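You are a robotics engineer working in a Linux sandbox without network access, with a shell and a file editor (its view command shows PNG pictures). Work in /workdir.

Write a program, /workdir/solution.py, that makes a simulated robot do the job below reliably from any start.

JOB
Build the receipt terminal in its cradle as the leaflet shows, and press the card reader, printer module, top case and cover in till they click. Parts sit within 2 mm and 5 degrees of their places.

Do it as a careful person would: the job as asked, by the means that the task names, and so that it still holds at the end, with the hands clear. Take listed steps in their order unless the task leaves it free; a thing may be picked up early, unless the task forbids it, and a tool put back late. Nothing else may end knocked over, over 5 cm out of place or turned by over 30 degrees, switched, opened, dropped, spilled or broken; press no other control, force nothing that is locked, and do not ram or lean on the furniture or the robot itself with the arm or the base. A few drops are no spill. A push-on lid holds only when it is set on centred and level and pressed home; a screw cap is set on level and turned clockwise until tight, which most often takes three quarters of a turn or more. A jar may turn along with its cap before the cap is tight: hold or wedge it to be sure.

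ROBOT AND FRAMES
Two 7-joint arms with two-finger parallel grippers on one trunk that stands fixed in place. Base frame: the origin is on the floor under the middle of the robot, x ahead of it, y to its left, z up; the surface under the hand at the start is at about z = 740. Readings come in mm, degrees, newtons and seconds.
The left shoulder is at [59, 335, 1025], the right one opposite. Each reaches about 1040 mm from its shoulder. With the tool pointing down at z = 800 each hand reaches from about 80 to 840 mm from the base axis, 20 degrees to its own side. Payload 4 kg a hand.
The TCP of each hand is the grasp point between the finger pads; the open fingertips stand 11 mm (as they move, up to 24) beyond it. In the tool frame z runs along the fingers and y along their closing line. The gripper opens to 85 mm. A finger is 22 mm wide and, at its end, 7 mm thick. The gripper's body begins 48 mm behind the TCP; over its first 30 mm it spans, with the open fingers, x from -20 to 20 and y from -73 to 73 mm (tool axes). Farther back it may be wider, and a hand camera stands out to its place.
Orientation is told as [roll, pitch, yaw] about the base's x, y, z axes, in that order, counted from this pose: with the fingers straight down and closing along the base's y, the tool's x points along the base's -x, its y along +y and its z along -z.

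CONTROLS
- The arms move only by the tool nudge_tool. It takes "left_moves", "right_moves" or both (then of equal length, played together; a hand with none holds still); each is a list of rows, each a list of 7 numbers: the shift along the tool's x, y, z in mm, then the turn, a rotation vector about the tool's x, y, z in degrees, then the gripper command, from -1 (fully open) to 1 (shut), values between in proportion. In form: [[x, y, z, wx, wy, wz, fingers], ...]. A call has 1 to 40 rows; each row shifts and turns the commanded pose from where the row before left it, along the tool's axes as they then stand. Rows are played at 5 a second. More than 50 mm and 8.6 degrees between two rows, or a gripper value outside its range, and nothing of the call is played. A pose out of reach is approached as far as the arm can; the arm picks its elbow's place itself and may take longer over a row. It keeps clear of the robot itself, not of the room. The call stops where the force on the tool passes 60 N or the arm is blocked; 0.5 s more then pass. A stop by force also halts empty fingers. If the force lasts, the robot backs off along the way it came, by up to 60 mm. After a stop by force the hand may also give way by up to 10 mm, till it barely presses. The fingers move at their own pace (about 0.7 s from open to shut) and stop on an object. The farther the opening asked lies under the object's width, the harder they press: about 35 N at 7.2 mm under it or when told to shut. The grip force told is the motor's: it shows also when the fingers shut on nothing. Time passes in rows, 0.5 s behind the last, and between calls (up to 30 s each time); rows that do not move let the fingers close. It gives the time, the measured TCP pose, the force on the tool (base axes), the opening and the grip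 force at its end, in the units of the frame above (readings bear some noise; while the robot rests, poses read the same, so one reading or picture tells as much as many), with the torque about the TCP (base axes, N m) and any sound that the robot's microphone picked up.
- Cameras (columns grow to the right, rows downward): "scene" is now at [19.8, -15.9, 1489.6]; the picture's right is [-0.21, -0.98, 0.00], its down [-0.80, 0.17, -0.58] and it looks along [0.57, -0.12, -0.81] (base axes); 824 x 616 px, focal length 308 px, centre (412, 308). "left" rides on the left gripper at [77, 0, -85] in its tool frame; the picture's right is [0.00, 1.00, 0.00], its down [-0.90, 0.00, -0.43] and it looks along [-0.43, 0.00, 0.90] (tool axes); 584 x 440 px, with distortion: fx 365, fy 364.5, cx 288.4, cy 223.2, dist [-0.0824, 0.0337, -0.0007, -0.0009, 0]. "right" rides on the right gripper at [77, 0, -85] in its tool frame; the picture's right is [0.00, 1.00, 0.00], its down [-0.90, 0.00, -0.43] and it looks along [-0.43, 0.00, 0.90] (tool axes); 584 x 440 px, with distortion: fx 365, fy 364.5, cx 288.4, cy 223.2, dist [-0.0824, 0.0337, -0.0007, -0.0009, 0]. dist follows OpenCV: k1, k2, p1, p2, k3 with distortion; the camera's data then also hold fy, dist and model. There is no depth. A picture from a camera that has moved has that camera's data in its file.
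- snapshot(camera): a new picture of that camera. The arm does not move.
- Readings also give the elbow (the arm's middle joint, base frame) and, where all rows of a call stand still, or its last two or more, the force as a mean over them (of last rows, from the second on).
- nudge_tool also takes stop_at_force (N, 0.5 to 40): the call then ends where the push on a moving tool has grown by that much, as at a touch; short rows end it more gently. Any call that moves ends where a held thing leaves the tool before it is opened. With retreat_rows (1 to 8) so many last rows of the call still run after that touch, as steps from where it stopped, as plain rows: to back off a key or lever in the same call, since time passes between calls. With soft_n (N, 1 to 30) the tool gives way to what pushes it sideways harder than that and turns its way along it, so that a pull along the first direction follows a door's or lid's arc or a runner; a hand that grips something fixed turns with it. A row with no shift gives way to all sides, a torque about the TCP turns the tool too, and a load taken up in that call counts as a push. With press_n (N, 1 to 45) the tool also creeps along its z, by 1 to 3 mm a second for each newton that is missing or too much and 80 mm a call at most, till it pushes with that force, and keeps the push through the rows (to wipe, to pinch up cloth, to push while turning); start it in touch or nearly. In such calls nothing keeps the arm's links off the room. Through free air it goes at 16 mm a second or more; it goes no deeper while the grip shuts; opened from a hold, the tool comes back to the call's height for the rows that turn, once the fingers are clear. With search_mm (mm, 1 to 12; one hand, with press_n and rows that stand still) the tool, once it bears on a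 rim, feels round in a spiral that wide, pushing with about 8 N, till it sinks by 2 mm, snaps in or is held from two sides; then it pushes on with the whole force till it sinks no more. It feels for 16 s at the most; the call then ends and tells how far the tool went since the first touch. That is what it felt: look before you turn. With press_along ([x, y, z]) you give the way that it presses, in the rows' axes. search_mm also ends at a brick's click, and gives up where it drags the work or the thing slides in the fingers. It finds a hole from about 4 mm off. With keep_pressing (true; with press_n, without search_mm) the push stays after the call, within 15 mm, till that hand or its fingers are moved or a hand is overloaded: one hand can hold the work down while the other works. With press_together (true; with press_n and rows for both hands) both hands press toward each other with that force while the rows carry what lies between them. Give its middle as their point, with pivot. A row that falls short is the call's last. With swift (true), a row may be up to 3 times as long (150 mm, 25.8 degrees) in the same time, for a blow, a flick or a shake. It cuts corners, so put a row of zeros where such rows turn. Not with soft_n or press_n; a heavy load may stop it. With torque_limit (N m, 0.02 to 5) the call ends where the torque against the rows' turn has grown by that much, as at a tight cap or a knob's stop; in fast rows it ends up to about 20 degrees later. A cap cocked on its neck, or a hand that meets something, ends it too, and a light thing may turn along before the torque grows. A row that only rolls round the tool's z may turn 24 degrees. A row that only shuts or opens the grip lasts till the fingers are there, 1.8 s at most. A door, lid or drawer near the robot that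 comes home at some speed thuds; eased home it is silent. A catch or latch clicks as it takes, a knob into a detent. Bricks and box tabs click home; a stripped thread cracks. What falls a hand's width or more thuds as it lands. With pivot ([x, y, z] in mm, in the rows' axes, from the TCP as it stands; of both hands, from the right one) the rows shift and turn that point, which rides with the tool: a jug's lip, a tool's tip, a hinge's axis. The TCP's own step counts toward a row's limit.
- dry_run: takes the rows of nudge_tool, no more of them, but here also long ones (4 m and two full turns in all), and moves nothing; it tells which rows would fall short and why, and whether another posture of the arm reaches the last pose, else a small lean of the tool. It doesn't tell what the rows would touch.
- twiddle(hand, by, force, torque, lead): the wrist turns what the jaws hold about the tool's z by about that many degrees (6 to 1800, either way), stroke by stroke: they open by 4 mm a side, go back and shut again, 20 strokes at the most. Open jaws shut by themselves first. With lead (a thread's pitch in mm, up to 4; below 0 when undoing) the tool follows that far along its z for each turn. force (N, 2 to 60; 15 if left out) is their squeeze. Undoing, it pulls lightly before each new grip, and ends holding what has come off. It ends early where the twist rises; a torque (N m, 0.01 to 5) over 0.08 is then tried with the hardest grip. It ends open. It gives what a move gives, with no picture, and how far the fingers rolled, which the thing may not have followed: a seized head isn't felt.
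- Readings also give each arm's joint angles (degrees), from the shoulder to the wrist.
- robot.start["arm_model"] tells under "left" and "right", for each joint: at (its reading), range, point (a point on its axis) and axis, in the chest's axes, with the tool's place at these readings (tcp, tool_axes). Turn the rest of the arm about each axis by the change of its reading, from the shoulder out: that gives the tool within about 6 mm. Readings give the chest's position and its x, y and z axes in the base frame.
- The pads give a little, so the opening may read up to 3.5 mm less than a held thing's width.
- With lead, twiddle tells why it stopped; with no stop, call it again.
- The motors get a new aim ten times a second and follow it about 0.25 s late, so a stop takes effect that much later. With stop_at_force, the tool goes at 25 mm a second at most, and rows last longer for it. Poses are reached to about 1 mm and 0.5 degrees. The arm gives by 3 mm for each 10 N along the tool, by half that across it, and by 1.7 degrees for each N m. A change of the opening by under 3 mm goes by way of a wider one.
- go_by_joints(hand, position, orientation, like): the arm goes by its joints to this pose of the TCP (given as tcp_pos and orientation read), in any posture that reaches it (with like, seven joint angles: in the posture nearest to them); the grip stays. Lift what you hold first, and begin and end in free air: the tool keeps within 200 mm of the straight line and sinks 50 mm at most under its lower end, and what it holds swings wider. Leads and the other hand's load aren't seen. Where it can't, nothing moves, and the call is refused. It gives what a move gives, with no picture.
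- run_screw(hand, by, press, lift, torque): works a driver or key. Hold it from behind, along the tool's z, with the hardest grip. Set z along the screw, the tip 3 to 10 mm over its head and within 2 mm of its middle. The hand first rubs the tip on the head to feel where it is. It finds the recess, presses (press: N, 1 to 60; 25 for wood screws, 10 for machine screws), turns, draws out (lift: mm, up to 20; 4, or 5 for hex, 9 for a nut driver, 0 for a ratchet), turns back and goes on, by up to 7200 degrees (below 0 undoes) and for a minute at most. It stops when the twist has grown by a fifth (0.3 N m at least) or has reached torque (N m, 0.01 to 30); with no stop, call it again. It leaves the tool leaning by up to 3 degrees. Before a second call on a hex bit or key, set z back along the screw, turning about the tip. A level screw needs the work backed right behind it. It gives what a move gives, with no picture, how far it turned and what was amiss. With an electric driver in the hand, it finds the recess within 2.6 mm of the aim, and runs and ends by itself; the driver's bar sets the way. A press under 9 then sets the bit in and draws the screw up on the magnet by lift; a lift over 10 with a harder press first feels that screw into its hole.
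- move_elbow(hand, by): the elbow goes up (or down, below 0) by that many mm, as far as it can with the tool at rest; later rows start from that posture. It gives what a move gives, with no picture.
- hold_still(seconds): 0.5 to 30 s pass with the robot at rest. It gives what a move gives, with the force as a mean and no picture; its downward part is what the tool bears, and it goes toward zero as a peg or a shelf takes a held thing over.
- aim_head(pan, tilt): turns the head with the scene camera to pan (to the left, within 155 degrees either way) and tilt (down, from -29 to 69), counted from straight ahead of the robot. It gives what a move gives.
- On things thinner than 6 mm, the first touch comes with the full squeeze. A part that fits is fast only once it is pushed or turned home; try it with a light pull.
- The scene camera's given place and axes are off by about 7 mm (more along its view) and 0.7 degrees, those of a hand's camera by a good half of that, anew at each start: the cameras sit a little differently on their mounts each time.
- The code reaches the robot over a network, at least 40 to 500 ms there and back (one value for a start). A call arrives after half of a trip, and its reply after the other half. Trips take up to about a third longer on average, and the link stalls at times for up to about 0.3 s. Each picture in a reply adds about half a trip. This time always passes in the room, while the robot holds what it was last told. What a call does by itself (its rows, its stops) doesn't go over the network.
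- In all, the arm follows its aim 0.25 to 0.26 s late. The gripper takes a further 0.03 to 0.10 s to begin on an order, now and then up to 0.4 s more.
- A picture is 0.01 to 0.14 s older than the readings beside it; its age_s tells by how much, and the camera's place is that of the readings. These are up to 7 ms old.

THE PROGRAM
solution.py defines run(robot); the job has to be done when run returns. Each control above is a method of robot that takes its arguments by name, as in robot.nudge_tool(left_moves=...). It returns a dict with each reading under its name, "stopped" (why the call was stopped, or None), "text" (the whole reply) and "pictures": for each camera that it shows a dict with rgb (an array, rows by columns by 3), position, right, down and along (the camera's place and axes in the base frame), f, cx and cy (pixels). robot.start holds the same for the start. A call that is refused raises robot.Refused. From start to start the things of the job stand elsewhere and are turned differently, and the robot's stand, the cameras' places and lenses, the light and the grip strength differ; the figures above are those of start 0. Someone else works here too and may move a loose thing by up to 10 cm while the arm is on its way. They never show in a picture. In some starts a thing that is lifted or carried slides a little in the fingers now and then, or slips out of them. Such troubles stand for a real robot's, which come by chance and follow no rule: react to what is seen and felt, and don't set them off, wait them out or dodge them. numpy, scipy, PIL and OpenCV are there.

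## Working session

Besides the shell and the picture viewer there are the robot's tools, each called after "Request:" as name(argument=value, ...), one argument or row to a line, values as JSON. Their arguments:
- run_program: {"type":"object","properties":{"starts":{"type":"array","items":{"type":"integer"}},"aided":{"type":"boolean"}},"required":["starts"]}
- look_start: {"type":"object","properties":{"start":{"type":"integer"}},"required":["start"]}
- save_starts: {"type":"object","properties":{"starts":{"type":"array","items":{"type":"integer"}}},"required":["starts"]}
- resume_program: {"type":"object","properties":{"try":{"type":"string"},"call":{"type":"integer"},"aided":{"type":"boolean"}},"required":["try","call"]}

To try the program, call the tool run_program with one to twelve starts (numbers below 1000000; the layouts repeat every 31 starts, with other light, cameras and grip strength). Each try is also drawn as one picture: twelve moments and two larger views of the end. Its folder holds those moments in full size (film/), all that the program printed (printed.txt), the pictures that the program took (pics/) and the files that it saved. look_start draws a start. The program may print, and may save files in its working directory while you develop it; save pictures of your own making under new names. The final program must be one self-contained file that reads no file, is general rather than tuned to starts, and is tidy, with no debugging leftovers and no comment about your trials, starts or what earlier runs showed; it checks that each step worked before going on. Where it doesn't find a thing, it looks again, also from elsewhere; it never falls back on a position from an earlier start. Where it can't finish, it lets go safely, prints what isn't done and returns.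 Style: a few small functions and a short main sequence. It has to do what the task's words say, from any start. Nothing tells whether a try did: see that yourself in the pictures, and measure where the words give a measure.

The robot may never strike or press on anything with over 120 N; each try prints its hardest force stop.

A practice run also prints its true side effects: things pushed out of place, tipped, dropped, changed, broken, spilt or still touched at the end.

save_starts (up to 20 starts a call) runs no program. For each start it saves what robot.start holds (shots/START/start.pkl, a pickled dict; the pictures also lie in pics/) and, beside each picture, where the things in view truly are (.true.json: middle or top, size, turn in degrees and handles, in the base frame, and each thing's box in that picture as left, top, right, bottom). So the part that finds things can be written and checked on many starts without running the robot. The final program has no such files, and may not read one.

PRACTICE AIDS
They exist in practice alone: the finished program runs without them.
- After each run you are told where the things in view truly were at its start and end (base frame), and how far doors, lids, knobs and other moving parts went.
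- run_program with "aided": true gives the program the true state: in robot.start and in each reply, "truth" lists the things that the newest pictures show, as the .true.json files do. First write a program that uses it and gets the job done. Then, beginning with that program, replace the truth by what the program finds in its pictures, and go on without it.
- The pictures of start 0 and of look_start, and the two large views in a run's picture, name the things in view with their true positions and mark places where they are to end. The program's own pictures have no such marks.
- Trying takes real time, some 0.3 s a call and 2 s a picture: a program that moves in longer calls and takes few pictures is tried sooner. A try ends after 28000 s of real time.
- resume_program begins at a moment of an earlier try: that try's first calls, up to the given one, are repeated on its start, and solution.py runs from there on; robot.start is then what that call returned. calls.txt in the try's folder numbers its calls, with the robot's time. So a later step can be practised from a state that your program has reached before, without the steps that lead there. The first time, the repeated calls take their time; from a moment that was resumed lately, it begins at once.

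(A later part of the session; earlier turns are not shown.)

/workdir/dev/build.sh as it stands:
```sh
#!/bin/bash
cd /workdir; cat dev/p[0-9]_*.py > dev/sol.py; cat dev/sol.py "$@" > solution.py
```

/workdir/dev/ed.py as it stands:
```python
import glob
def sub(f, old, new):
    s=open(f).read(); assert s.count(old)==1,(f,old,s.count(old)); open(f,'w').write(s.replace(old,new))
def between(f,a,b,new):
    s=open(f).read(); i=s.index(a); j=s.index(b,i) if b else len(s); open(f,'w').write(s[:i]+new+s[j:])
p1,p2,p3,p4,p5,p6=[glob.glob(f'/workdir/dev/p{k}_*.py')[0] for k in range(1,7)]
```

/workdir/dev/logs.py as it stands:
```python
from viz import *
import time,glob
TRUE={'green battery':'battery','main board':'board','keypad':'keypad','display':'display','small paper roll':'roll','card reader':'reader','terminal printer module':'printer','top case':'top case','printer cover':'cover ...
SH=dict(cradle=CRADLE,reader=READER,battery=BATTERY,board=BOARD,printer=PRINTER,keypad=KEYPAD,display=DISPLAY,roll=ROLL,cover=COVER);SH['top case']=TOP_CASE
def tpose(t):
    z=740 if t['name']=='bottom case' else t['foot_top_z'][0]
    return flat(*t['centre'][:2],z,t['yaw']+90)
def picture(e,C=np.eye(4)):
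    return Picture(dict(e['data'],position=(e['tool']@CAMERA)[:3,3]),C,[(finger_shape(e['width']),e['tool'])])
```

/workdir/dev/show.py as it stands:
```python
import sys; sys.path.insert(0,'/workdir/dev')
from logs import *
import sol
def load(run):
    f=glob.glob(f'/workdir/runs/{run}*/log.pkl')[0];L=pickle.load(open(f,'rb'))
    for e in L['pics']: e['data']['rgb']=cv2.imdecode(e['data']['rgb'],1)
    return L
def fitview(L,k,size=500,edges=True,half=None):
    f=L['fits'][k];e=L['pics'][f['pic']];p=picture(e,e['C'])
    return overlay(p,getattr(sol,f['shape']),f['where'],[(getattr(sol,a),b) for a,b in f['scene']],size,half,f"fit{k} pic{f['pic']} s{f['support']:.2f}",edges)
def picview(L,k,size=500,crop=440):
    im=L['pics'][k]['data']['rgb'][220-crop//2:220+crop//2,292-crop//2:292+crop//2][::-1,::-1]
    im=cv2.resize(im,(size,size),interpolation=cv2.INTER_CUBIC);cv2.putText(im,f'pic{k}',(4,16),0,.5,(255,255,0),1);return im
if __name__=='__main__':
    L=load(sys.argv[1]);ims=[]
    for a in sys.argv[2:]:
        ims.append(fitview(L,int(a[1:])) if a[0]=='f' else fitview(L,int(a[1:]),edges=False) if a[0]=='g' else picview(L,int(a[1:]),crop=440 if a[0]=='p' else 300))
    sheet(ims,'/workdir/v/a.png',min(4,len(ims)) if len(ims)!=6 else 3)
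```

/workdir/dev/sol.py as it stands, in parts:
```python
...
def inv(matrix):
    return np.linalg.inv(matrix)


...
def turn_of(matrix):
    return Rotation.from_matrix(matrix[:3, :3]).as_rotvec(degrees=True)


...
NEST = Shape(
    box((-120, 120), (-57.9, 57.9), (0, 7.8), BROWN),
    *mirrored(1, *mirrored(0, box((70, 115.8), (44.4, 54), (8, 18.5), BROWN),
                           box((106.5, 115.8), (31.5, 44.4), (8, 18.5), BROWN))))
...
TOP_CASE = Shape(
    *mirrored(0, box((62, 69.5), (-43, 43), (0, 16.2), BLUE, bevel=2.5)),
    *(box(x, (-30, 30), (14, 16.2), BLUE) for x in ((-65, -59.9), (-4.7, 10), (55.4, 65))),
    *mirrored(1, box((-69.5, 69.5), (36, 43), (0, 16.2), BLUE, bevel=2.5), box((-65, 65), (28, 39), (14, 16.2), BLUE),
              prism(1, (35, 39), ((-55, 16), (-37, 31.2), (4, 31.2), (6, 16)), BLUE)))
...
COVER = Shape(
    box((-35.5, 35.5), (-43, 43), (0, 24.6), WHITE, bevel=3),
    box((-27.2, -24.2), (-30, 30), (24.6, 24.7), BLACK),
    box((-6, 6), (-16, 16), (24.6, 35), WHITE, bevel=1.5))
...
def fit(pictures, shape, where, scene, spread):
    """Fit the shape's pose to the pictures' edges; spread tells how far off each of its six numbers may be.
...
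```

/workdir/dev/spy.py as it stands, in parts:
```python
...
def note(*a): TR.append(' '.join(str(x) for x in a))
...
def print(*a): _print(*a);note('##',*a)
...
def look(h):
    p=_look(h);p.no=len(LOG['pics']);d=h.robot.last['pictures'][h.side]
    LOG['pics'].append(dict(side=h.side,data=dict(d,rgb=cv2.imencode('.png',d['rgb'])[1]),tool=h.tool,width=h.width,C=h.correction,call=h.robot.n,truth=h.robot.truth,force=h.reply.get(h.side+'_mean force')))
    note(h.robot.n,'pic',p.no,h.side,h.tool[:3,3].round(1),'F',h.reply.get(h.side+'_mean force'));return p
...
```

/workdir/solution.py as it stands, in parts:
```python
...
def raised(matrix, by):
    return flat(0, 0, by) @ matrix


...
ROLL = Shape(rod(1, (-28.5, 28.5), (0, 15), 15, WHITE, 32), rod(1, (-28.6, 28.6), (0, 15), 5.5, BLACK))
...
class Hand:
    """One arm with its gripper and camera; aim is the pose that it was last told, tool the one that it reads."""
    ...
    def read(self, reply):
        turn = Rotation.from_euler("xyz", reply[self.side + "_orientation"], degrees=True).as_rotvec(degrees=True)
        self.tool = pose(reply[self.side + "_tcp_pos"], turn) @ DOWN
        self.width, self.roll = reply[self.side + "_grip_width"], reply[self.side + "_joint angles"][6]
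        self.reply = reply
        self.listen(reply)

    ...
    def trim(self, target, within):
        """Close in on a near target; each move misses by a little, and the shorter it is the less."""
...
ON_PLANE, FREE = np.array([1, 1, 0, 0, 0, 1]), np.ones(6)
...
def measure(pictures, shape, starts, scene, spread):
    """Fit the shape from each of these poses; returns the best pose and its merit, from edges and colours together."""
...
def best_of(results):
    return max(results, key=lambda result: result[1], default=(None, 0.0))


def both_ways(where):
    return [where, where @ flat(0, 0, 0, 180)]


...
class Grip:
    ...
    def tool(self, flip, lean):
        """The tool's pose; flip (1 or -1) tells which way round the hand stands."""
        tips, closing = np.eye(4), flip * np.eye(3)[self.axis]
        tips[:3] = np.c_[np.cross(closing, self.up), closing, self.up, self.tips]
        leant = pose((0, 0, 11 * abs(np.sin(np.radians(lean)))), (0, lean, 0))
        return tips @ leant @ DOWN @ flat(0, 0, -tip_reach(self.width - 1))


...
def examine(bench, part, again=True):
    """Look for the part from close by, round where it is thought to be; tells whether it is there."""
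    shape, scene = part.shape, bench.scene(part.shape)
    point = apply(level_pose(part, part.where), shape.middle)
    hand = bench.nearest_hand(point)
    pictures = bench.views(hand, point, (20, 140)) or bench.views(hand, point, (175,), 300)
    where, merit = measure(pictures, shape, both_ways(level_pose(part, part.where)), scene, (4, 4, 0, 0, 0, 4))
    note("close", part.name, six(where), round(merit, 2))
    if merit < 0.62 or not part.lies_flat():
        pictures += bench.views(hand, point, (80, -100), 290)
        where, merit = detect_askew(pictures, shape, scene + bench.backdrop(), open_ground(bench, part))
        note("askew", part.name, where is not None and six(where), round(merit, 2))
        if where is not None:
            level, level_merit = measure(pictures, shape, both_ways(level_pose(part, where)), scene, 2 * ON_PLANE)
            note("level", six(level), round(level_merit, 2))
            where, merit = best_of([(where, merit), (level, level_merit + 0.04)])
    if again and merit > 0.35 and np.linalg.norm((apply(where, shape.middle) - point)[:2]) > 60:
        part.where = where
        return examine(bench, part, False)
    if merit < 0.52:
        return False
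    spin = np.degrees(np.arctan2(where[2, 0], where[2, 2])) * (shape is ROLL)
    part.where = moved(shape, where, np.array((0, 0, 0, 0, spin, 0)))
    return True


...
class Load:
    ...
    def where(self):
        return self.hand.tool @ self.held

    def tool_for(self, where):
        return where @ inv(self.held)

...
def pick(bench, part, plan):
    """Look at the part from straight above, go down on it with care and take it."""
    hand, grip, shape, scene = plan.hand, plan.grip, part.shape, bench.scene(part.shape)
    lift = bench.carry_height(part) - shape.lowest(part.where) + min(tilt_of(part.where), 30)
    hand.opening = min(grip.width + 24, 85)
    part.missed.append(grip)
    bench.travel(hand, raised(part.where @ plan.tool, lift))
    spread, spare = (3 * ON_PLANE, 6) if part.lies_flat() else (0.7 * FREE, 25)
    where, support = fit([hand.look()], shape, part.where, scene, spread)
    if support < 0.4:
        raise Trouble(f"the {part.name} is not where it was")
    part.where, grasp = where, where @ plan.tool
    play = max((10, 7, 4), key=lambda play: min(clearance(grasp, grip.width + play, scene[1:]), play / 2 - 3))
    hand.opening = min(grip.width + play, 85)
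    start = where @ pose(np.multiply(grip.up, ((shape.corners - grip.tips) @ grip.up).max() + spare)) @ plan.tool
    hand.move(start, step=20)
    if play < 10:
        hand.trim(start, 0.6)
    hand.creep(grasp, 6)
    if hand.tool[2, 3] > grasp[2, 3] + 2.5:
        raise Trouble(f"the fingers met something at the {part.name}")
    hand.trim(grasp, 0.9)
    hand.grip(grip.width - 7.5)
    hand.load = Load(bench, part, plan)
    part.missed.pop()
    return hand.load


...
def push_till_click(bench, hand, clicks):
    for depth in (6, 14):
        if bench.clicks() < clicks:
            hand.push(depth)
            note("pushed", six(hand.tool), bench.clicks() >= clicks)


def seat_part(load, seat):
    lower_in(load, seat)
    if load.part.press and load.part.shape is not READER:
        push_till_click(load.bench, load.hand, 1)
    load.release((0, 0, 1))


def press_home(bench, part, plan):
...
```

```bash
cd /workdir; sed -n 876,930p runs/027_start5/trace.txt | cut -c1-200; grep -h "lowered cover" runs/02[2-7]*/trace.txt | cut -c1-120
```

```text
718 pic 137 right [363.7  11.  789.8] F [0.09, -0.25, 0.34]
   fit 179 pic 137 COVER [-1.22 -1.14  0.    0.    0.    0.26] s 0.79
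   fit 180 pic 137 COVER [-0.16 -0.03  0.27  0.52  0.78  0.01] s 0.79
719 r 6 360.8 9.1 874.6 | 0.2 -0.2 -90.0 F 0.0 -0.2 -0.5 w 11.9  
720 r 1 364.9 11.4 875.5 | 0.2 -0.2 -89.9 F -0.3 0.1 -0.2 w 11.9  
721 r 8 666.0 -86.5 872.9 | 0.0 0.4 -90.4 F 0.1 1.2 -0.7 w 11.9  
722 r 1 664.7 -89.2 876.1 | 0.1 -0.2 -90.4 F -0.1 0.5 -0.5 w 11.9  
723 r 7 stop_a=4 667.0 -90.0 849.6 | 0.5 -0.4 -90.4 F 0.4 1.5 -0.2 w 11.9  
725 pic 138 right [667.1 -90.  849.4] F [-0.1, -0.1, -0.42]
   fit 181 pic 138 COVER [-0.22  1.43  0.66 -0.21  1.03 -0.08] s 0.87
   fit 182 pic 138 COVER [-0.32  1.46  0.74 -0.18  1.46 -0.08] s 0.87
in hand [-0.06  1.45  0.39 -0.73  0.25 -0.09] 0.87
   fit 183 pic 138 COVER [-0.02  1.29 -0.   -0.   -0.   -0.03] s 0.81
726 r 1 666.9 -90.9 845.8 | 0.0 -0.3 -90.9 F -0.5 -0.1 0.4 w 11.9  
727 r 1 666.0 -90.7 846.7 | 0.2 0.2 -90.4 F 0.2 -1.4 -0.7 w 11.9  
728 r 1 665.9 -90.6 844.7 | 0.1 -0.3 -90.4 F 0.7 -0.4 0.5 w 11.9  
729 r 1 665.9 -90.6 846.1 | 0.1 -0.3 -90.4 F 0.3 -0.9 -0.5 w 11.9  
730 r 26 stop_a=4 665.5 -90.4 823.8 | 0.2 0.1 -90.4 F -0.1 0.0 0.4 w 11.9 FORCE snap
lowered cover [0 0] [ 0.59  0.28  4.    0.2  -0.    0.12] True
731 r 1 665.5 -90.5 823.7 | 0.2 0.1 -90.4 F 0.7 -1.3 0.1 w 18.2  
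732 r 6 664.9 -90.0 869.5 | 0.2 0.1 -90.4 F 0.0 -0.4 0.7 w 18.2  
733 r 6 678.7 -74.4 919.6 | -0.2 0.4 -133.3 F 0.6 0.1 0.5 w 84.8  
735 pic 139 right [678.8 -74.3 919.9] F [-0.02, -0.22, 0.09]
736 r 16 643.7 -85.7 913.9 | -0.3 -0.2 -13.3 F 0.4 -0.4 -0.3 w 84.8  
737 r 1 643.0 -86.2 917.3 | 0.1 0.2 -13.0 F -0.5 -0.8 -0.9 w 84.8  
739 pic 140 right [643.2 -86.3 917.3] F [0.16, 0.11, -0.06]
   fit 184 pic 139 CASE [-0.06 -0.14  0.    0.    0.    0.17] s 0.9
   fit 185 pic 139 CASE [-0.15 -1.59 -1.45  0.44 -0.4  -0.66] s 0.86
   fit 186 pic 139 COVER [ 0.15 -0.35  0.32 -0.08  0.27 -0.65] s 0.91
inspect cover [ 0.15 -0.35  0.32 -0.08  0.27 -0.65] 0.91 case [-0.38 -0.77  0.    0.    0.    0.33]
## The terminal is built.
742 r 12 402.0 -440.8 961.3 | 0.0 -0.2 -39.7 F -0.2 -0.6 0.3 w 84.8  
lowered cover [0 0] [ 1.35  0.66  1.1   0.2   0.   -0.11] False
lowered cover [0 0] [ 0.89 -0.34  0.9   0.1   0.   -0.03] False
lowered cover [0 0] [ 0.53 -0.34  1.    0.1  -0.   -0.24] False
lowered cover [0 0] [-0.27 -0.92  1.1  -0.    0.1  -0.01] False
lowered cover [0 0] [-0.16  0.5   1.41  0.1  -0.1  -0.21] False
lowered cover [0 0] [-0.18 -0.26 15.9   0.    0.   -0.06] False
lowered cover [0 0] [-0.34 -0.63  1.3  -0.1  -0.3  -0.08] False
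lowered cover [0 0] [ 0.51  0.85  2.6  -0.    0.   -0.46] False
lowered cover [0 0] [ 0.23  0.63  1.13 -0.   -0.2  -0.22] False
lowered cover [0 0] [ 0.68 -0.18  0.9  -0.1  -0.    0.21] False
lowered cover [0 0] [0.73 0.01 0.9  0.   0.   0.31] False
lowered cover [0 0] [-0.14 -0.22  1.1   0.   -0.   -0.05] False
lowered cover [0 0] [ 1.23  0.38  1.1   0.2   0.   -0.09] False
lowered cover [0 0] [-0.19 -0.14  0.9  -0.1  -0.1  -0.12] False
lowered cover [0 0] [ 0.56  0.25  1.4   0.1   0.   -0.35] False
lowered cover [0 0] [ 0.8  -1.67  3.7   0.1  -0.3   0.25] False
lowered cover [0 0] [-0.09  1.71  3.8  -0.1  -0.    0.29] False
lowered cover [-1.  0.] [-0.04  0.16  1.2  -0.2  -0.    0.14] False
lowered cover [0 0] [ 0.21 -0.16  2.21  0.   -0.2  -0.04] False
lowered cover [0 0] [-0.77 -0.39  1.21  0.1  -0.3   0.15] False
lowered cover [0 0] [ 0.32  0.27 15.4  -0.   -0.2  -0.07] False
lowered cover [0 0] [ 1.32  0.73  4.   -0.   -0.2  -0.31] False
lowered cover [-1.  0.] [-0.24  0.17  3.79  0.2  -0.2   0.15] False
lowered cover [1. 0.] [ 1.73  0.87  3.71 -0.2   0.1   0.08] False
lowered cover [0. 1.] [-0.12  1.04  3.51 -0.3  -0.1  -0.19] False
lowered cover [-0. -1.] [ 1.09 -4.57  3.91 -0.3   0.   -0.02] False
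lowered cover [-1.4 -1.4] [-0.39 -1.67  3.21 -0.2  -0.1   0.22] False
lowered cover [1.4 1.4] [ 1.11  1.77  3.9  -0.   -0.4  -0.36] False
lowered cover [-1.4  1.4] [-1.13  0.93  3.62 -0.5   0.   -0.18] False
lowered cover [ 1.4 -1.4] [ 1.81 -1.34  4.61 -0.3   0.1   0.22] False
lowered cover [0 0] [ 0.59  0.28  4.    0.2  -0.    0.12] True
```

```bash
cd /workdir; grep -H "lowered .* True" runs/0[12]*/trace.txt | cut -c1-160; grep -h "^pushed" -B3 runs/022*/trace.txt | grep -A3 "lowered cover" | cut -c1-150 | head -60; python dev/show.py 027_start5 f181 f143 f132 p121
```

```text
runs/012_start36/trace.txt:lowered printer module [1. 0.] [ 0.11  0.27  0.91 -0.01 -0.68  0.44] True
runs/013_start35/trace.txt:lowered cover [0 0] [ 0.83  0.24  0.19 -0.    0.1  -0.2 ] True
runs/013_start44/trace.txt:lowered printer module [0 0] [ 1.15  0.99  0.7  -0.01 -0.09 -0.12] True
runs/027_start5/trace.txt:lowered cover [0 0] [ 0.59  0.28  4.    0.2  -0.    0.12] True
lowered cover [0 0] [ 1.35  0.66  1.1   0.2   0.   -0.11] False
576 r 7 665.4 -139.5 820.5 | -0.3 -0.1 -179.8 F -3.3 -0.9 0.5 w 32.2  snap
pushed [ 665.4  -139.5   820.5  -179.7    -0.31    0.16] True
--
--
lowered cover [0 0] [ 0.89 -0.34  0.9   0.1   0.   -0.03] False
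412 r 7 713.6 -89.8 819.8 | 0.1 3.9 -179.8 F 0.8 1.4 0.8 w 31.9  snap
pushed [713.6  -89.8  819.8  179.8    0.31   6.12] True
--
--
lowered cover [0 0] [ 0.53 -0.34  1.    0.1  -0.   -0.24] False
421 l 7 708.2 60.5 821.7 | 0.4 -16.1 -0.9 F 1.1 -0.4 -1.8 w 32.0  snap
pushed [708.2   60.5  821.7    1.21 163.89   0.39] True
--
--
lowered cover [0 0] [-0.27 -0.92  1.1  -0.    0.1  -0.01] False
996 r 7 664.8 -90.5 819.0 | 0.2 0.1 -179.9 F 3.0 0.3 1.0 w 31.9  snap
pushed [664.8  -90.5  819.   179.8    0.16   0.16] True
--
--
lowered cover [0 0] [-0.16  0.5   1.41  0.1  -0.1  -0.21] False
423 l 7 709.4 10.6 821.1 | 0.1 -12.4 -0.2 F 4.4 -0.2 -0.9 w 32.0  snap
pushed [709.4   10.6  821.1    0.28 167.6    0.11] True
--
--
lowered cover [0 0] [-0.34 -0.63  1.3  -0.1  -0.3  -0.08] False
401 r 7 664.1 -90.1 819.7 | -0.2 -0.3 0.2 F 3.8 -0.1 0.3 w 31.8  snap
pushed [664.1  -90.1  819.7   -0.31 179.7   -0.31] True
--
--
lowered cover [0 0] [ 0.23  0.63  1.13 -0.   -0.2  -0.22] False
513 l 7 756.9 59.7 821.9 | 0.1 -16.1 -0.5 F 1.3 2.2 -1.8 w 32.2  snap
pushed [756.9   59.7  821.9    0.69 163.9    0.04] True
--
--
lowered cover [0 0] [ 0.68 -0.18  0.9  -0.1  -0.    0.21] False
375 r 7 665.4 -90.4 819.8 | -0.2 0.2 -0.4 F -0.7 0.9 1.2 w 31.9  snap
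pushed [ 665.4   -90.4   819.8    -0.63 -179.8     0.31] True
--
--
lowered cover [0 0] [0.73 0.01 0.9  0.   0.   0.31] False
401 r 7 666.2 -90.0 820.0 | -0.2 0.0 0.4 F 0.3 1.9 -0.2 w 31.9  snap
pushed [666.2  -90.   820.    -0.63 180.    -0.31] True
--
--
lowered cover [0 0] [-0.14 -0.22  1.1   0.   -0.   -0.05] False
457 r 7 712.0 -139.6 820.9 | 0.1 7.6 -179.9 F 0.4 -1.1 1.0 w 31.9  snap
pushed [ 712.   -139.6   820.9   179.51    0.15   11.92] True
```

View /workdir/v/a.png

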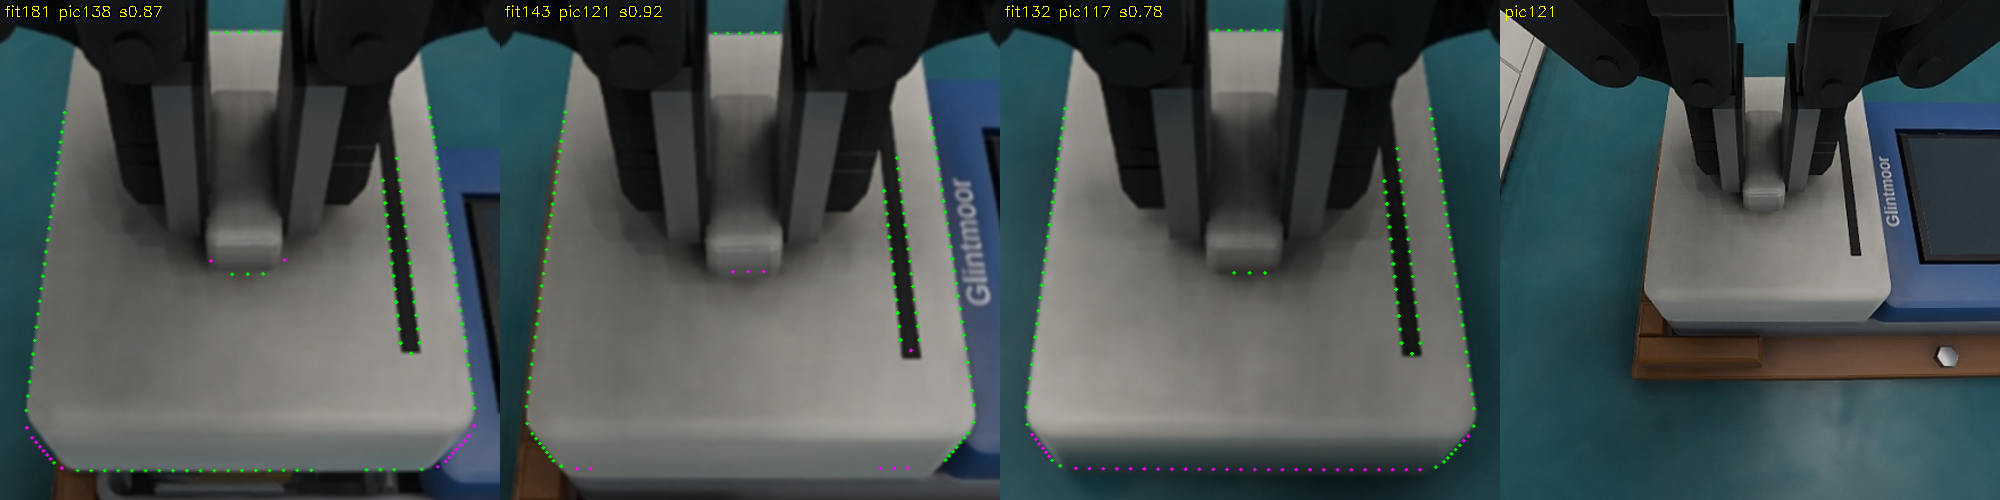

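```bash
cd /workdir; cat dev/logs.py; cat > /tmp/c.py <<'E'
import sys; sys.path.insert(0,'/workdir/dev')
from show import *
from sol import *
np.set_printoptions(suppress=True,precision=2)
L=load('027_start5')
def six(T): return np.r_[T[:3,3],turn_of(T)].round(2)
ims=[]
for k in (137,140,143,146,149,181):
    f=L['fits'][k];e=L['pics'][f['pic']];p=picture(e,e['C'])
    sc=[(getattr(sol,a),b) for a,b in f['scene']]+[(COVER,f['where'])]
    for S in (NEST,TOP_CASE):
        w=[b for a,b in sc if a is S][0]
        W,s=fit([p],S,w,[x for x in sc if x[0] is not S],(2,2,4,.3,.3,1))
        print(k,f['pic'],e['tool'][:3,3],six(inv(w)@W),round(s,2))
f=L['fits'][143];e=L['pics'][121];im=e['data']['rgb'][::-1,::-1]
cv2.imwrite('/workdir/v/a.png',cv2.resize(im[150:400,150:500],None,fx=4,fy=4,interpolation=cv2.INTER_CUBIC)[...,::-1])
E
python /tmp/c.py
```

```text
from viz import *
import time,glob
TRUE={'green battery':'battery','main board':'board','keypad':'keypad','display':'display','small paper roll':'roll','card reader':'reader','terminal printer module':'printer','top case':'top case','printer cover':'cover','bottom case':'cradle'}
SH=dict(cradle=CRADLE,reader=READER,battery=BATTERY,board=BOARD,printer=PRINTER,keypad=KEYPAD,display=DISPLAY,roll=ROLL,cover=COVER);SH['top case']=TOP_CASE
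def tpose(t):
    z=740 if t['name']=='bottom case' else t['foot_top_z'][0]
    return flat(*t['centre'][:2],z,t['yaw']+90)
def picture(e,C=np.eye(4)):
    return Picture(dict(e['data'],position=(e['tool']@CAMERA)[:3,3]),C,[(finger_shape(e['width']),e['tool'])])
137 119 [664.7 -88.8 838.8] [ 0.43 -0.36 -0.91  0.01  0.02  0.23] 0.87
137 119 [664.7 -88.8 838.8] [-0.14  0.18  0.35  0.06  0.03 -0.02] 0.95
140 120 [665.6 -87.4 826.7] [ 0.2  -0.43 -0.34  0.07  0.03  0.2 ] 0.85
140 120 [665.6 -87.4 826.7] [-0.07  0.09  0.49  0.14 -0.05 -0.05] 0.98
143 121 [664.6 -89.  825.6] [ 0.41 -0.58 -0.43  0.04 -0.05  0.13] 0.87
143 121 [664.6 -89.  825.6] [ 0.2  -0.44  0.49  0.1  -0.05 -0.27] 0.96
146 122 [666.4 -85.5 827. ] [-0.03 -0.24 -0.48  0.02  0.01  0.09] 0.85
146 122 [666.4 -85.5 827. ] [-0.13  0.03  0.49  0.14 -0.09 -0.29] 0.98
149 123 [664.4 -86.5 825.8] [ 0.19 -0.63 -0.77  0.02  0.03  0.24] 0.92
149 123 [664.4 -86.5 825.8] [-0.05 -0.25  0.68  0.14 -0.09 -0.29] 0.99
181 138 [667.1 -90.  849.4] [ 0.5  -0.63 -0.88 -0.01  0.03  0.22] 0.89
181 138 [667.1 -90.  849.4] [ 0.11 -0.13 -0.3   0.26  0.07  0.42] 0.9
```

View /workdir/v/a.png

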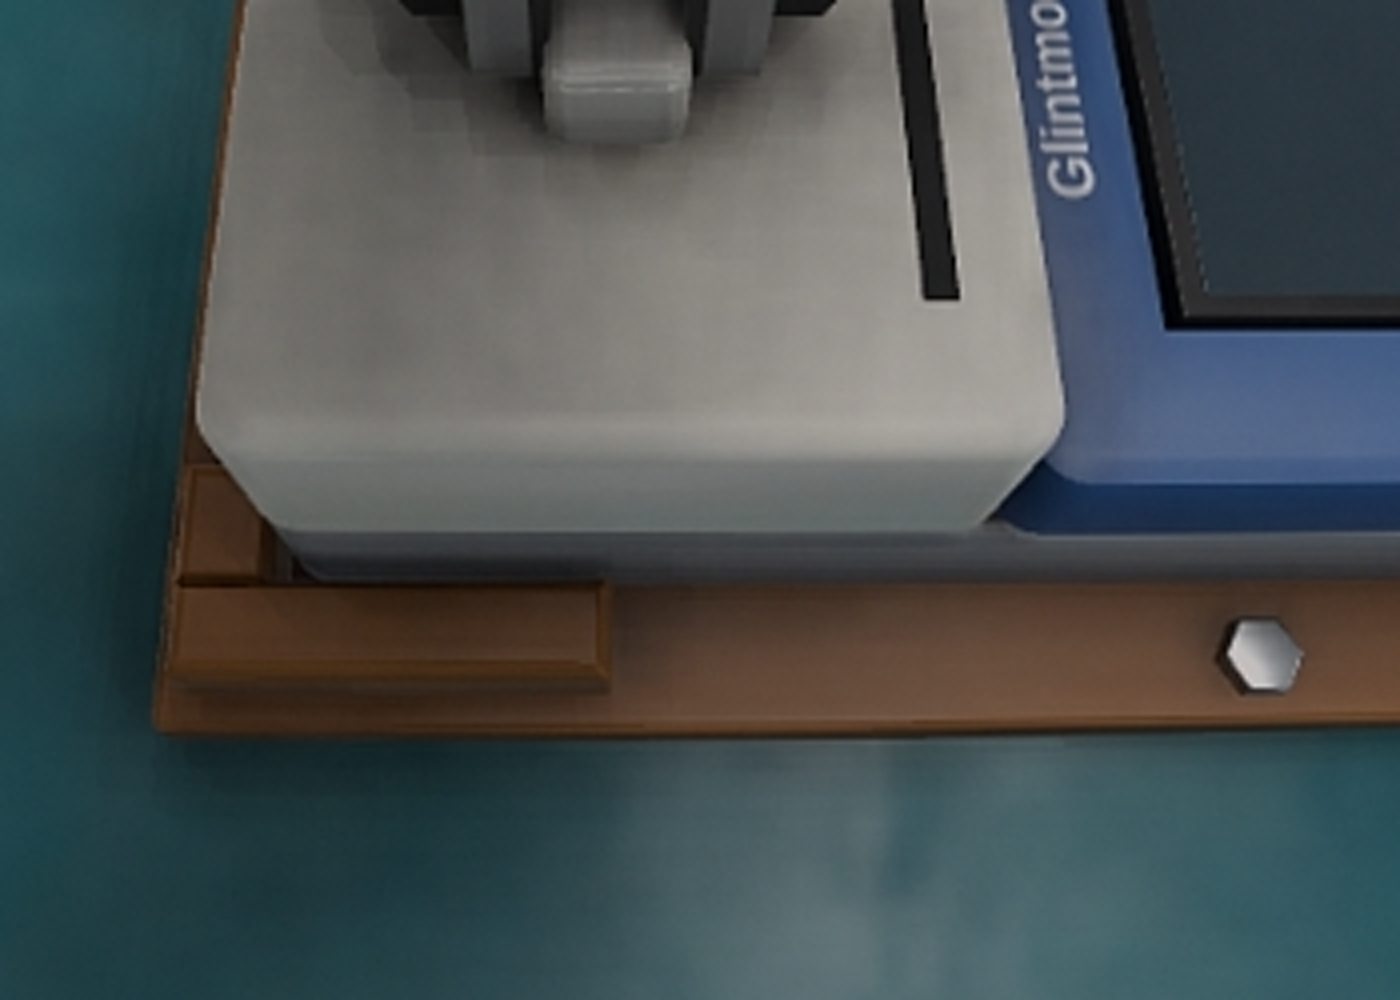

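```bash
cd /workdir; for f in runs/0{1[3-9],2}*/trace.txt; do grep -h "lowered paper\|inspect paper" $f | sed 's/\[ */[/g; s/  */ /g' | cut -c1-75 | tr '\n' '|' | cut -c1-330; done | grep . | tail -42; grep -n "plan paper" -A40 runs/027_start5/trace.txt | grep -v fit | cut -c1-150
```

```text
lowered paper roll [0 0] [-0.51 -0.72 1.09 0.1 0.3 0.06] False|inspect paper roll [0.16 -0.88 0. 0. 0. 0.07] 1.0 case [-0.01 0.32 0. 0. 0.|
lowered paper roll [0 0] [0.85 0.43 1.3 -0.1 0. -0.04] False|inspect paper roll [-1.77 0.42 0. 0. 0. 0.17] 1.0 case [-1.24 -0.4 0. 0. 0.|
lowered paper roll [0 0] [1.02 0.42 -1.39 0.17 -0.18 -0.01] False|inspect paper roll [1.54 0.65 0. 0. 0. 0.56] 1.0 case [-0.52 -0.59 0. 0. 0.|
lowered paper roll [0 0] [-1.76 -0.72 0.01 -0.3 0.2 0.01] False|inspect paper roll [-0.09 0.02 0. 0. 0. 0.13] 1.0 case [-0.52 -0.01 0. 0. 0|
lowered paper roll [0 0] [-0.36 0.6 0.98 0.3 0.09 0.23] False|inspect paper roll [0.85 0.21 0. 0. 0. -0.59] 1.0 case [-0.14 -0.19 0. 0. 0|
lowered paper roll [0 0] [-0.59 -0.53 0.31 0.2 -0.3 -0.1 ] False|inspect paper roll [1.51 -0.43 0. 0. 0. -0.1 ] 1.0 case [-1.12 0.49 0. 0. 0|
inspect paper roll [-0.3 0.21 1.08 -0.71 0. -0.26] 0.29 case [0.67 0.56 0. |inspect paper roll [-0.19 -0.22 0.36 -0.88 -0. -0.18] 0.24 case [0.67 0.72 |inspect paper roll [0.47 0.12 0.84 0.79 0. 0.14] 0.22 case [0.64 0.77 0. 0.|inspect paper roll [-0.23 0.18 0.6 -0.38 0. 0.4 ] 0.25 case [0.83 0.9 0. 0.|inspect paper roll [-0.15 
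inspect paper roll [-0.22 -1.26 1.09 0.21 -0.18 0.31] 0.94 case [-0.14 0.92|inspect paper roll [-0.18 -1.52 1.05 -0.35 0.03 -0.24] 0.92 case [-0.39 0.3|
lowered paper roll [0 0] [-0.27 0.48 0.81 -0.1 -0.1 -0.11] False|inspect paper roll [-0.2 0.24 0.93 0.08 0.07 0.41] 0.91 case [-0.61 -0.34 0|inspect paper roll [-0.23 0.38 0.44 0.33 0.12 0.24] 0.93 case [-0.39 -0.43 |inspect paper roll [-0.17 0.24 0.93 0.12 0.07 0.18] 0.91 case [-0.35 -0.38 |
inspect paper roll [-0.15 -1.01 1.18 0.05 0.15 0.15] 0.96 case [-0.06 0.09 |inspect paper roll [-0.07 -1.12 0.88 -0.41 0.03 -0.21] 0.97 case [0.09 -0.3|inspect paper roll [-0.11 -1.03 0.88 -0.34 0.07 -0.42] 0.94 case [-0.14 -0.|inspect paper roll [-0.09 -0.92 1.24 -0.16 -0.16 -0.11] 0.97 case [-0.34 -0|
lowered paper roll [0 0] [1.07 0.15 -3.5 0.3 0. 0.21] False|inspect paper roll [1.87 1.04 -4.08 0.25 -0.02 -0.36] 0.95 case [0.65 -0.94|lowered paper roll [0 0] [-0.39 0.16 -2.68 -0.08 -0.09 0.05] False|inspect paper roll [-1.47 0.1 -3.12 -0.03 -0.14 0.26] 0.97 case [0.64 -0.61|lowered paper roll [0 0] [-1.52 -0.49 -3. -0.1 -0. 
lowered paper roll [0 0] [0.94 -0.68 0.99 0.1 0.2 -0.19] False|inspect paper roll [-0.12 0.58 0.51 0.08 -0.06 -0.08] 0.95 case [0.22 0.69 |
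lowered paper roll [0 0] [-0.16 -0.16 0.4 0. 0. -0.23] False|inspect paper roll [0.29 -0.18 -0.37 0.27 -0.29 -0.14] 0.96 case [0.21 0.22|
lowered paper roll [0 0] [-2.4 -0.41 -3.34 -0.01 -0.17 0.31] False|inspect paper roll [-0.14 -0.19 0.12 -0.16 0.01 0.03] 0.96 case [0.57 0.11 |
inspect paper roll [0.04 -1.61 1.51 -0.21 -0.02 0.84] 0.95 case [0.13 1.06 |inspect paper roll [0.14 -1.09 2.23 1.25 -0.23 0.5 ] 0.96 case [0.25 0.67 0|inspect paper roll [0.01 -1.5 1.83 0.05 0.03 0.7 ] 0.97 case [-0.02 0.99 0.|
lowered paper roll [0 0] [-1.08 1.42 0.81 0.09 0.1 -0. ] False|inspect paper roll [0.19 1.3 0.73 -0.3 0. 0.46] 0.98 case [0.48 0.68 0. 0. |
lowered paper roll [0 0] [-0.72 -0.15 0.68 0. -0.3 0.42] False|inspect paper roll [0.31 -0.52 0.26 0.46 0. -0.2 ] 0.88 case [-0.11 0.35 0.|
lowered paper roll [0 0] [-2.85 -0.64 0.98 -0. -0.3 0.2 ] False|inspect paper roll [0.23 -0.73 0.62 -0.1 0. 0.73] 0.94 case [-0.27 0.89 0. |
lowered paper roll [0 0] [0.75 0.59 1.1 0.1 -0. -0. ] False|inspect paper roll [0.17 1.39 0.34 0.08 0. 0.04] 0.91 case [0.24 0.12 0. 0.|
lowered paper roll [0 0] [0.64 0.69 0.81 -0.1 -0.1 0.19] False|inspect paper roll [-0.33 0.71 0.35 0.02 0. 0.04] 0.95 case [-0.17 0.3 0. 0|
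lowered paper roll [0 0] [-0.41 -0.01 1. 0. 0.1 -0.07] False|inspect paper roll [-0.12 -0.09 0.54 -0.21 0. -0.29] 0.93 case [0.17 -0.28 |
lowered paper roll [0 0] [-2.05 0.61 0.36 0. -0.5 -0.07] False|inspect paper roll [-0.2 -0.68 0.18 0.16 0. 0.16] 1.0 case [0.14 -0.68 0. 0|
lowered paper roll [0 0] [-1.05 0.43 0.99 0.1 0.1 -0.01] False|inspect paper roll [-0.14 0.84 0.35 0.15 -0. 0.23] 0.85 case [-0.24 0.34 0.|
lowered paper roll [0 0] [-0.98 1.15 1.42 -0.29 -0.2 -0.07] False|inspect paper roll [-0.11 0.89 0.64 0.12 0. 0.37] 0.91 case [0.73 0.42 0. 0|
lowered paper roll [0 0] [0.55 -0.8 0.5 0. -0. 0.3 ] False|inspect paper roll [0.11 -0.98 0.75 -0.07 0. -0.27] 0.95 case [0.98 -0. 0. |
lowered paper roll [0 0] [1.78 0.18 1.09 0. 0.1 0.12] False|inspect paper roll [-0.25 0.84 0.53 0.35 0. 0.04] 0.93 case [0.59 0.43 0. 0|
lowered paper roll [0 0] [-0.75 0.07 0.92 -0.09 -0.2 0.18] False|inspect paper roll [-0.05 0.53 0.89 0.23 0. 0.21] 0.87 case [0.51 -0.07 0. |
lowered paper roll [0 0] [0.36 0.07 1.3 0.1 -0. -0.09] False|inspect paper roll [0.01 -0.05 0.9 -0.03 -0. -0.1 ] 0.75 case [0.68 -0.45 0|
lowered paper roll [0 0] [0.72 0.25 0.5 -0. -0.2 0.07] False|inspect paper roll [-0.11 0.36 0.2 0.27 0. 0.27] 0.96 case [0.38 -0.38 0. 0|
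lowered paper roll [0 0] [-0.19 -0.3 1.2 -0.1 -0.3 -0.09] False|inspect paper roll [-0.1 -0.34 -0. -0.27 -0. -0.2 ] 0.99 case [-0.19 0.17 0|
lowered paper roll [0 0] [0.02 -0.11 1.2 -0.1 -0.1 0.17] False|inspect paper roll [-0.02 0.48 1.06 0.22 -0. 0.15] 0.75 case [-0.53 0.53 0.|
lowered paper roll [0 0] [-0.02 0.31 -0.1 0.1 -0. -0.32] False|inspect paper roll [-0.19 -0.2 0.26 -0.27 0. -0.39] 0.96 case [0.79 0.34 0.|
lowered paper roll [0 0] [1.02 -1.55 0.99 -0. 0.1 0.18] False|inspect paper roll [-0.11 -1.63 1.07 -0.06 0. -0.33] 0.97 case [-0.36 1.19 |inspect paper roll [-0.14 -1.8 0.29 -0.25 0. -0.82] 0.99 case [0.01 0.22 0.|inspect paper roll [-0.14 -1.82 0.2 -0.25 -0. -0.63] 0.97 case [-0.32 -0.63|
611:## plan paper roll left 15 Grip [ 0  0 20] 1 [-15. -13.   0.] [  0. -20.   0.] seat
612-519 l 40 790.0 161.9 866.7 | -0.3 -19.7 -49.7 F -0.3 0.3 -0.2 w 81.0  
613-520 l 1 788.6 158.0 867.0 | 0.1 -20.4 -49.9 F -0.2 0.9 -0.3 w 81.0  
614-522 pic 104 left [788.8 158.3 867. ] F [-0.17, -0.21, 0.09]
616-523 l 4 791.6 155.5 795.8 | 0.0 -20.2 -49.9 F 0.1 0.2 1.0 w 67.4  
617-524 l 1 788.8 159.3 798.2 | 0.0 -19.8 -49.8 F -1.1 -0.6 0.1 w 67.4  
618-525 l 9 stop_a=6 788.7 159.2 781.5 | 0.0 -19.8 -49.8 F 0.1 -0.1 -0.4 w 67.4  
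619-526 l 1 790.2 157.8 781.7 | 0.0 -19.8 -49.8 F -0.4 -0.4 -0.4 w 67.4  
620-527 l 1 790.2 157.9 782.0 | 0.0 -19.8 -49.8 F -0.6 0.3 -0.6 w 56.8  
621-529 pic 105 left [790.2 157.9 782. ] F [-0.12, -0.29, 0.07]
624-530 l 6 789.9 160.4 868.6 | 0.1 -19.8 -49.7 F -0.2 0.4 0.0 w 56.8  
625-531 l 1 789.1 157.2 863.6 | 0.0 -19.7 -49.8 F -0.1 0.7 0.1 w 56.8  
626-532 l 40 665.6 -84.2 863.9 | -3.3 -19.3 8.5 F 0.3 -0.3 0.0 w 56.8  
627-533 l 1 664.9 -90.7 864.0 | -0.2 -19.8 0.5 F 1.0 0.1 -0.4 w 56.8  
628-534 l 1 667.0 -90.0 865.7 | -0.2 -19.7 0.5 F 0.6 0.0 -0.4 w 56.8  
629-535 l 8 stop_a=4 666.2 -89.4 834.5 | -0.2 -19.8 0.5 F 0.4 0.3 -0.4 w 56.8  
630-537 pic 106 left [666.2 -89.5 835. ] F [0.0, -0.14, -0.08]
633-in hand [-0.38 -0.28  0.13  0.07 -0.    0.21] 0.98
635-538 l 1 668.4 -89.1 832.2 | 0.3 -19.9 -0.2 F 0.0 -0.3 -0.5 w 56.8  
636-539 l 1 667.9 -89.8 832.6 | -0.2 -19.8 0.0 F 0.0 0.2 -0.5 w 56.8  
637-540 l 1 667.6 -88.7 834.2 | -0.3 -19.8 0.5 F 0.6 0.5 -0.4 w 56.8  
638-541 l 1 667.7 -90.1 832.3 | 0.3 -19.8 -0.2 F -0.1 -0.4 -0.7 w 56.8  
639-542 l 31 stop_a=4 668.9 -90.8 805.5 | 0.0 -19.7 0.3 F 0.7 -0.3 1.5 w 56.8 FORCE 
640-lowered paper roll [0 0] [ 1.02 -1.55  0.99 -0.    0.1   0.18] False
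641-543 l 1 669.2 -89.6 805.3 | 0.0 -19.7 0.3 F 0.2 0.2 0.3 w 62.9  
642-544 l 6 668.1 -88.8 849.7 | 0.0 -19.7 0.3 F 0.4 -0.3 -0.4 w 62.9  
643-545 l 16 662.6 -91.1 908.5 | -5.1 10.8 120.3 F -0.3 -0.5 -0.2 w 84.7  
644-547 pic 107 left [662.4 -91.8 908.4] F [-0.33, -0.04, -0.11]
645-548 l 16 636.5 -80.2 902.6 | -5.2 -7.4 0.4 F 0.3 -1.3 -0.4 w 84.7  
646-550 pic 108 left [636.4 -80.4 902.1] F [0.0, 0.18, 0.03]
650-inspect paper roll [-0.11 -1.63  1.07 -0.06  0.   -0.33] 0.97 case [-0.36  1.19  0.    0.    0.   -0.38]
651-551 l 16 400.1 440.6 961.3 | -0.2 0.0 40.1 F -0.5 0.3 0.1 w 84.7  
```

```bash
cd /workdir; PYTHONPATH=dev python - <<'E'
from ed import *
sub(p6,"""    hand.creep(grasp, 6)
    if hand.tool[2, 3] > grasp[2, 3] + 2.5:
""","""    if hand.creep(grasp, 6) and hand.tool[2, 3] > grasp[2, 3] + 2.5:
""")
sub(p6,"""        push_till_click(load.bench, load.hand, 1)
    load.release""","""        push_till_click(load.bench, load.hand, 1)
    if load.part.shape is ROLL:
        load.hand.trim(load.tool_for(raised(seat @ load.part.landing, 2)), 0.45)
    load.release""")
sub(p5,"""    note("close", part.name""","""    where, merit = best_of([(where, merit), measure(pictures, shape, both_ways(where)[1:], scene, 2 * ON_PLANE)])
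    note("close", part.name""")
E
cat > dev/x_grip.py <<'E'


# ======== development: the cover by its second grip, with the true state beside the estimate
_parts=parts_list
def parts_list():
    p=_parts();p[-1].grips=p[-1].grips[1:];return p
_creep=Hand.creep
def creep(h,target,force=5,step=2):
    r=_creep(h,target,force,step)
    if h.load and h.load.part.name=='cover':
        aim=h.aim;h.look();h.aim=aim
        for t in h.robot.truth or []:
            if t['name'] in('printer cover','bottom case','top case','terminal printer module'): note('## TRUTH',t['name'],t['centre'],t.get('yaw'),t.get('foot_top_z'),{k:v for k,v in t.items() if 'til' in k})
        note('## EST',six(h.load.where()),'case',six(h.load.bench.case))
    return r
Hand.creep=creep
E
bash dev/build.sh dev/spy.py dev/x_grip.py; python -c "import ast;ast.parse(open('solution.py').read())"
```

```text
(no output)
```

Request:
run_program(
  starts=[5,62],
  aided=true,
)

```text
start 5: the program ran to its end; ended at 1313 s after 721 calls; force stops 0; side effects: none; picture: runs/028_start5/film.png
truly, at the start (base frame, mm): green battery middle [369.0, -71.0, 749.0], turned 161.0 degrees; main board middle [537.0, 56.0, 757.0], turned -123.0 degrees; keypad middle [584.0, -214.0, 746.0], turned 85.0 degrees; display middle [417.0, -284.0, 745.0], turned -168.0 degrees; small paper roll middle [861.0, 178.0, 755.0], turned -141.0 degrees; card reader middle [698.0, 78.0, 745.0], turned 63.0 degrees; terminal printer module middle [707.0, -196.0, 756.0], turned 117.0 degrees; top case middle [549.0, -468.0, 756.0], turned -104.0 degrees; printer cover middle [699.0, -338.0, 757.0], turned 61.0 degrees; board rest middle [537.0, 56.0, 747.0], turned -35.0 degrees; bottom case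 middle [595.0, -90.0, 765.0], turned -90.0 degrees; roll rest middle [700.0, 180.0, 744.0], turned 0.0 degrees
truly, at the end (base frame, mm): keypad middle [527.0, -90.0, 782.0], turned -90.0 degrees; display middle [592.0, -89.0, 781.0], turned -90.0 degrees; small paper roll middle [673.0, -90.0, 770.0], turned -90.0 degrees; top case middle [559.0, -90.0, 786.0], turned -90.0 degrees; printer cover middle [665.0, -90.0, 788.0], turned -90.0 degrees; module nest middle [555.0, -625.0, 750.0], turned -86.0 degrees; bare printer module middle [678.0, -670.0, 756.0], turned 82.0 degrees; bottom case middle [595.0, -90.0, 765.0], turned -90.0 degrees
Starting again: the printer module has slipped out.
Starting again: the keypad has slipped out.
Starting again: the keypad has slipped out.
Starting again: the display has slipped out.
Starting again: the display has slipped out.
Starting again: the display has slipped out.
The terminal is built.

start 62: the program ran to its end; ended at 754 s after 410 calls; force stops 0; side effects: none; picture: runs/028_start62/film.png
truly, at the start (base frame, mm): green battery middle [438.0, 71.0, 749.0], turned 37.0 degrees; main board middle [570.0, 7.0, 757.0], turned -119.0 degrees; keypad middle [566.0, -259.0, 746.0], turned 152.0 degrees; display middle [375.0, -122.0, 745.0], turned 62.0 degrees; small paper roll middle [643.0, 256.0, 755.0], turned -47.0 degrees; card reader middle [497.0, 155.0, 745.0], turned 96.0 degrees; terminal printer module middle [714.0, 22.0, 756.0], turned -99.0 degrees; top case middle [539.0, -406.0, 756.0], turned -30.0 degrees; printer cover middle [701.0, -300.0, 757.0], turned -114.0 degrees; bottom case middle [595.0, -140.0, 765.0], turned -90.0 degrees; board rest middle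 [570.0, 7.0, 747.0], turned -31.0 degrees; roll rest middle [700.0, 130.0, 744.0], turned 0.0 degrees
truly, at the end (base frame, mm): keypad middle [526.0, -139.0, 782.0], turned -90.0 degrees; display middle [592.0, -139.0, 781.0], turned 90.0 degrees; small paper roll middle [673.0, -139.0, 770.0], turned -90.0 degrees; terminal printer module middle [664.0, -139.0, 767.0], turned -90.0 degrees; top case middle [559.0, -139.0, 786.0], turned -90.0 degrees; printer cover middle [664.0, -139.0, 788.0], turned -90.0 degrees; module nest middle [555.0, -675.0, 750.0], turned -86.0 degrees; bottom case middle [595.0, -139.0, 765.0], turned -90.0 degrees; bare printer module middle [678.0, -720.0, 756.0], turned 82.0 degrees
The terminal is built.
```

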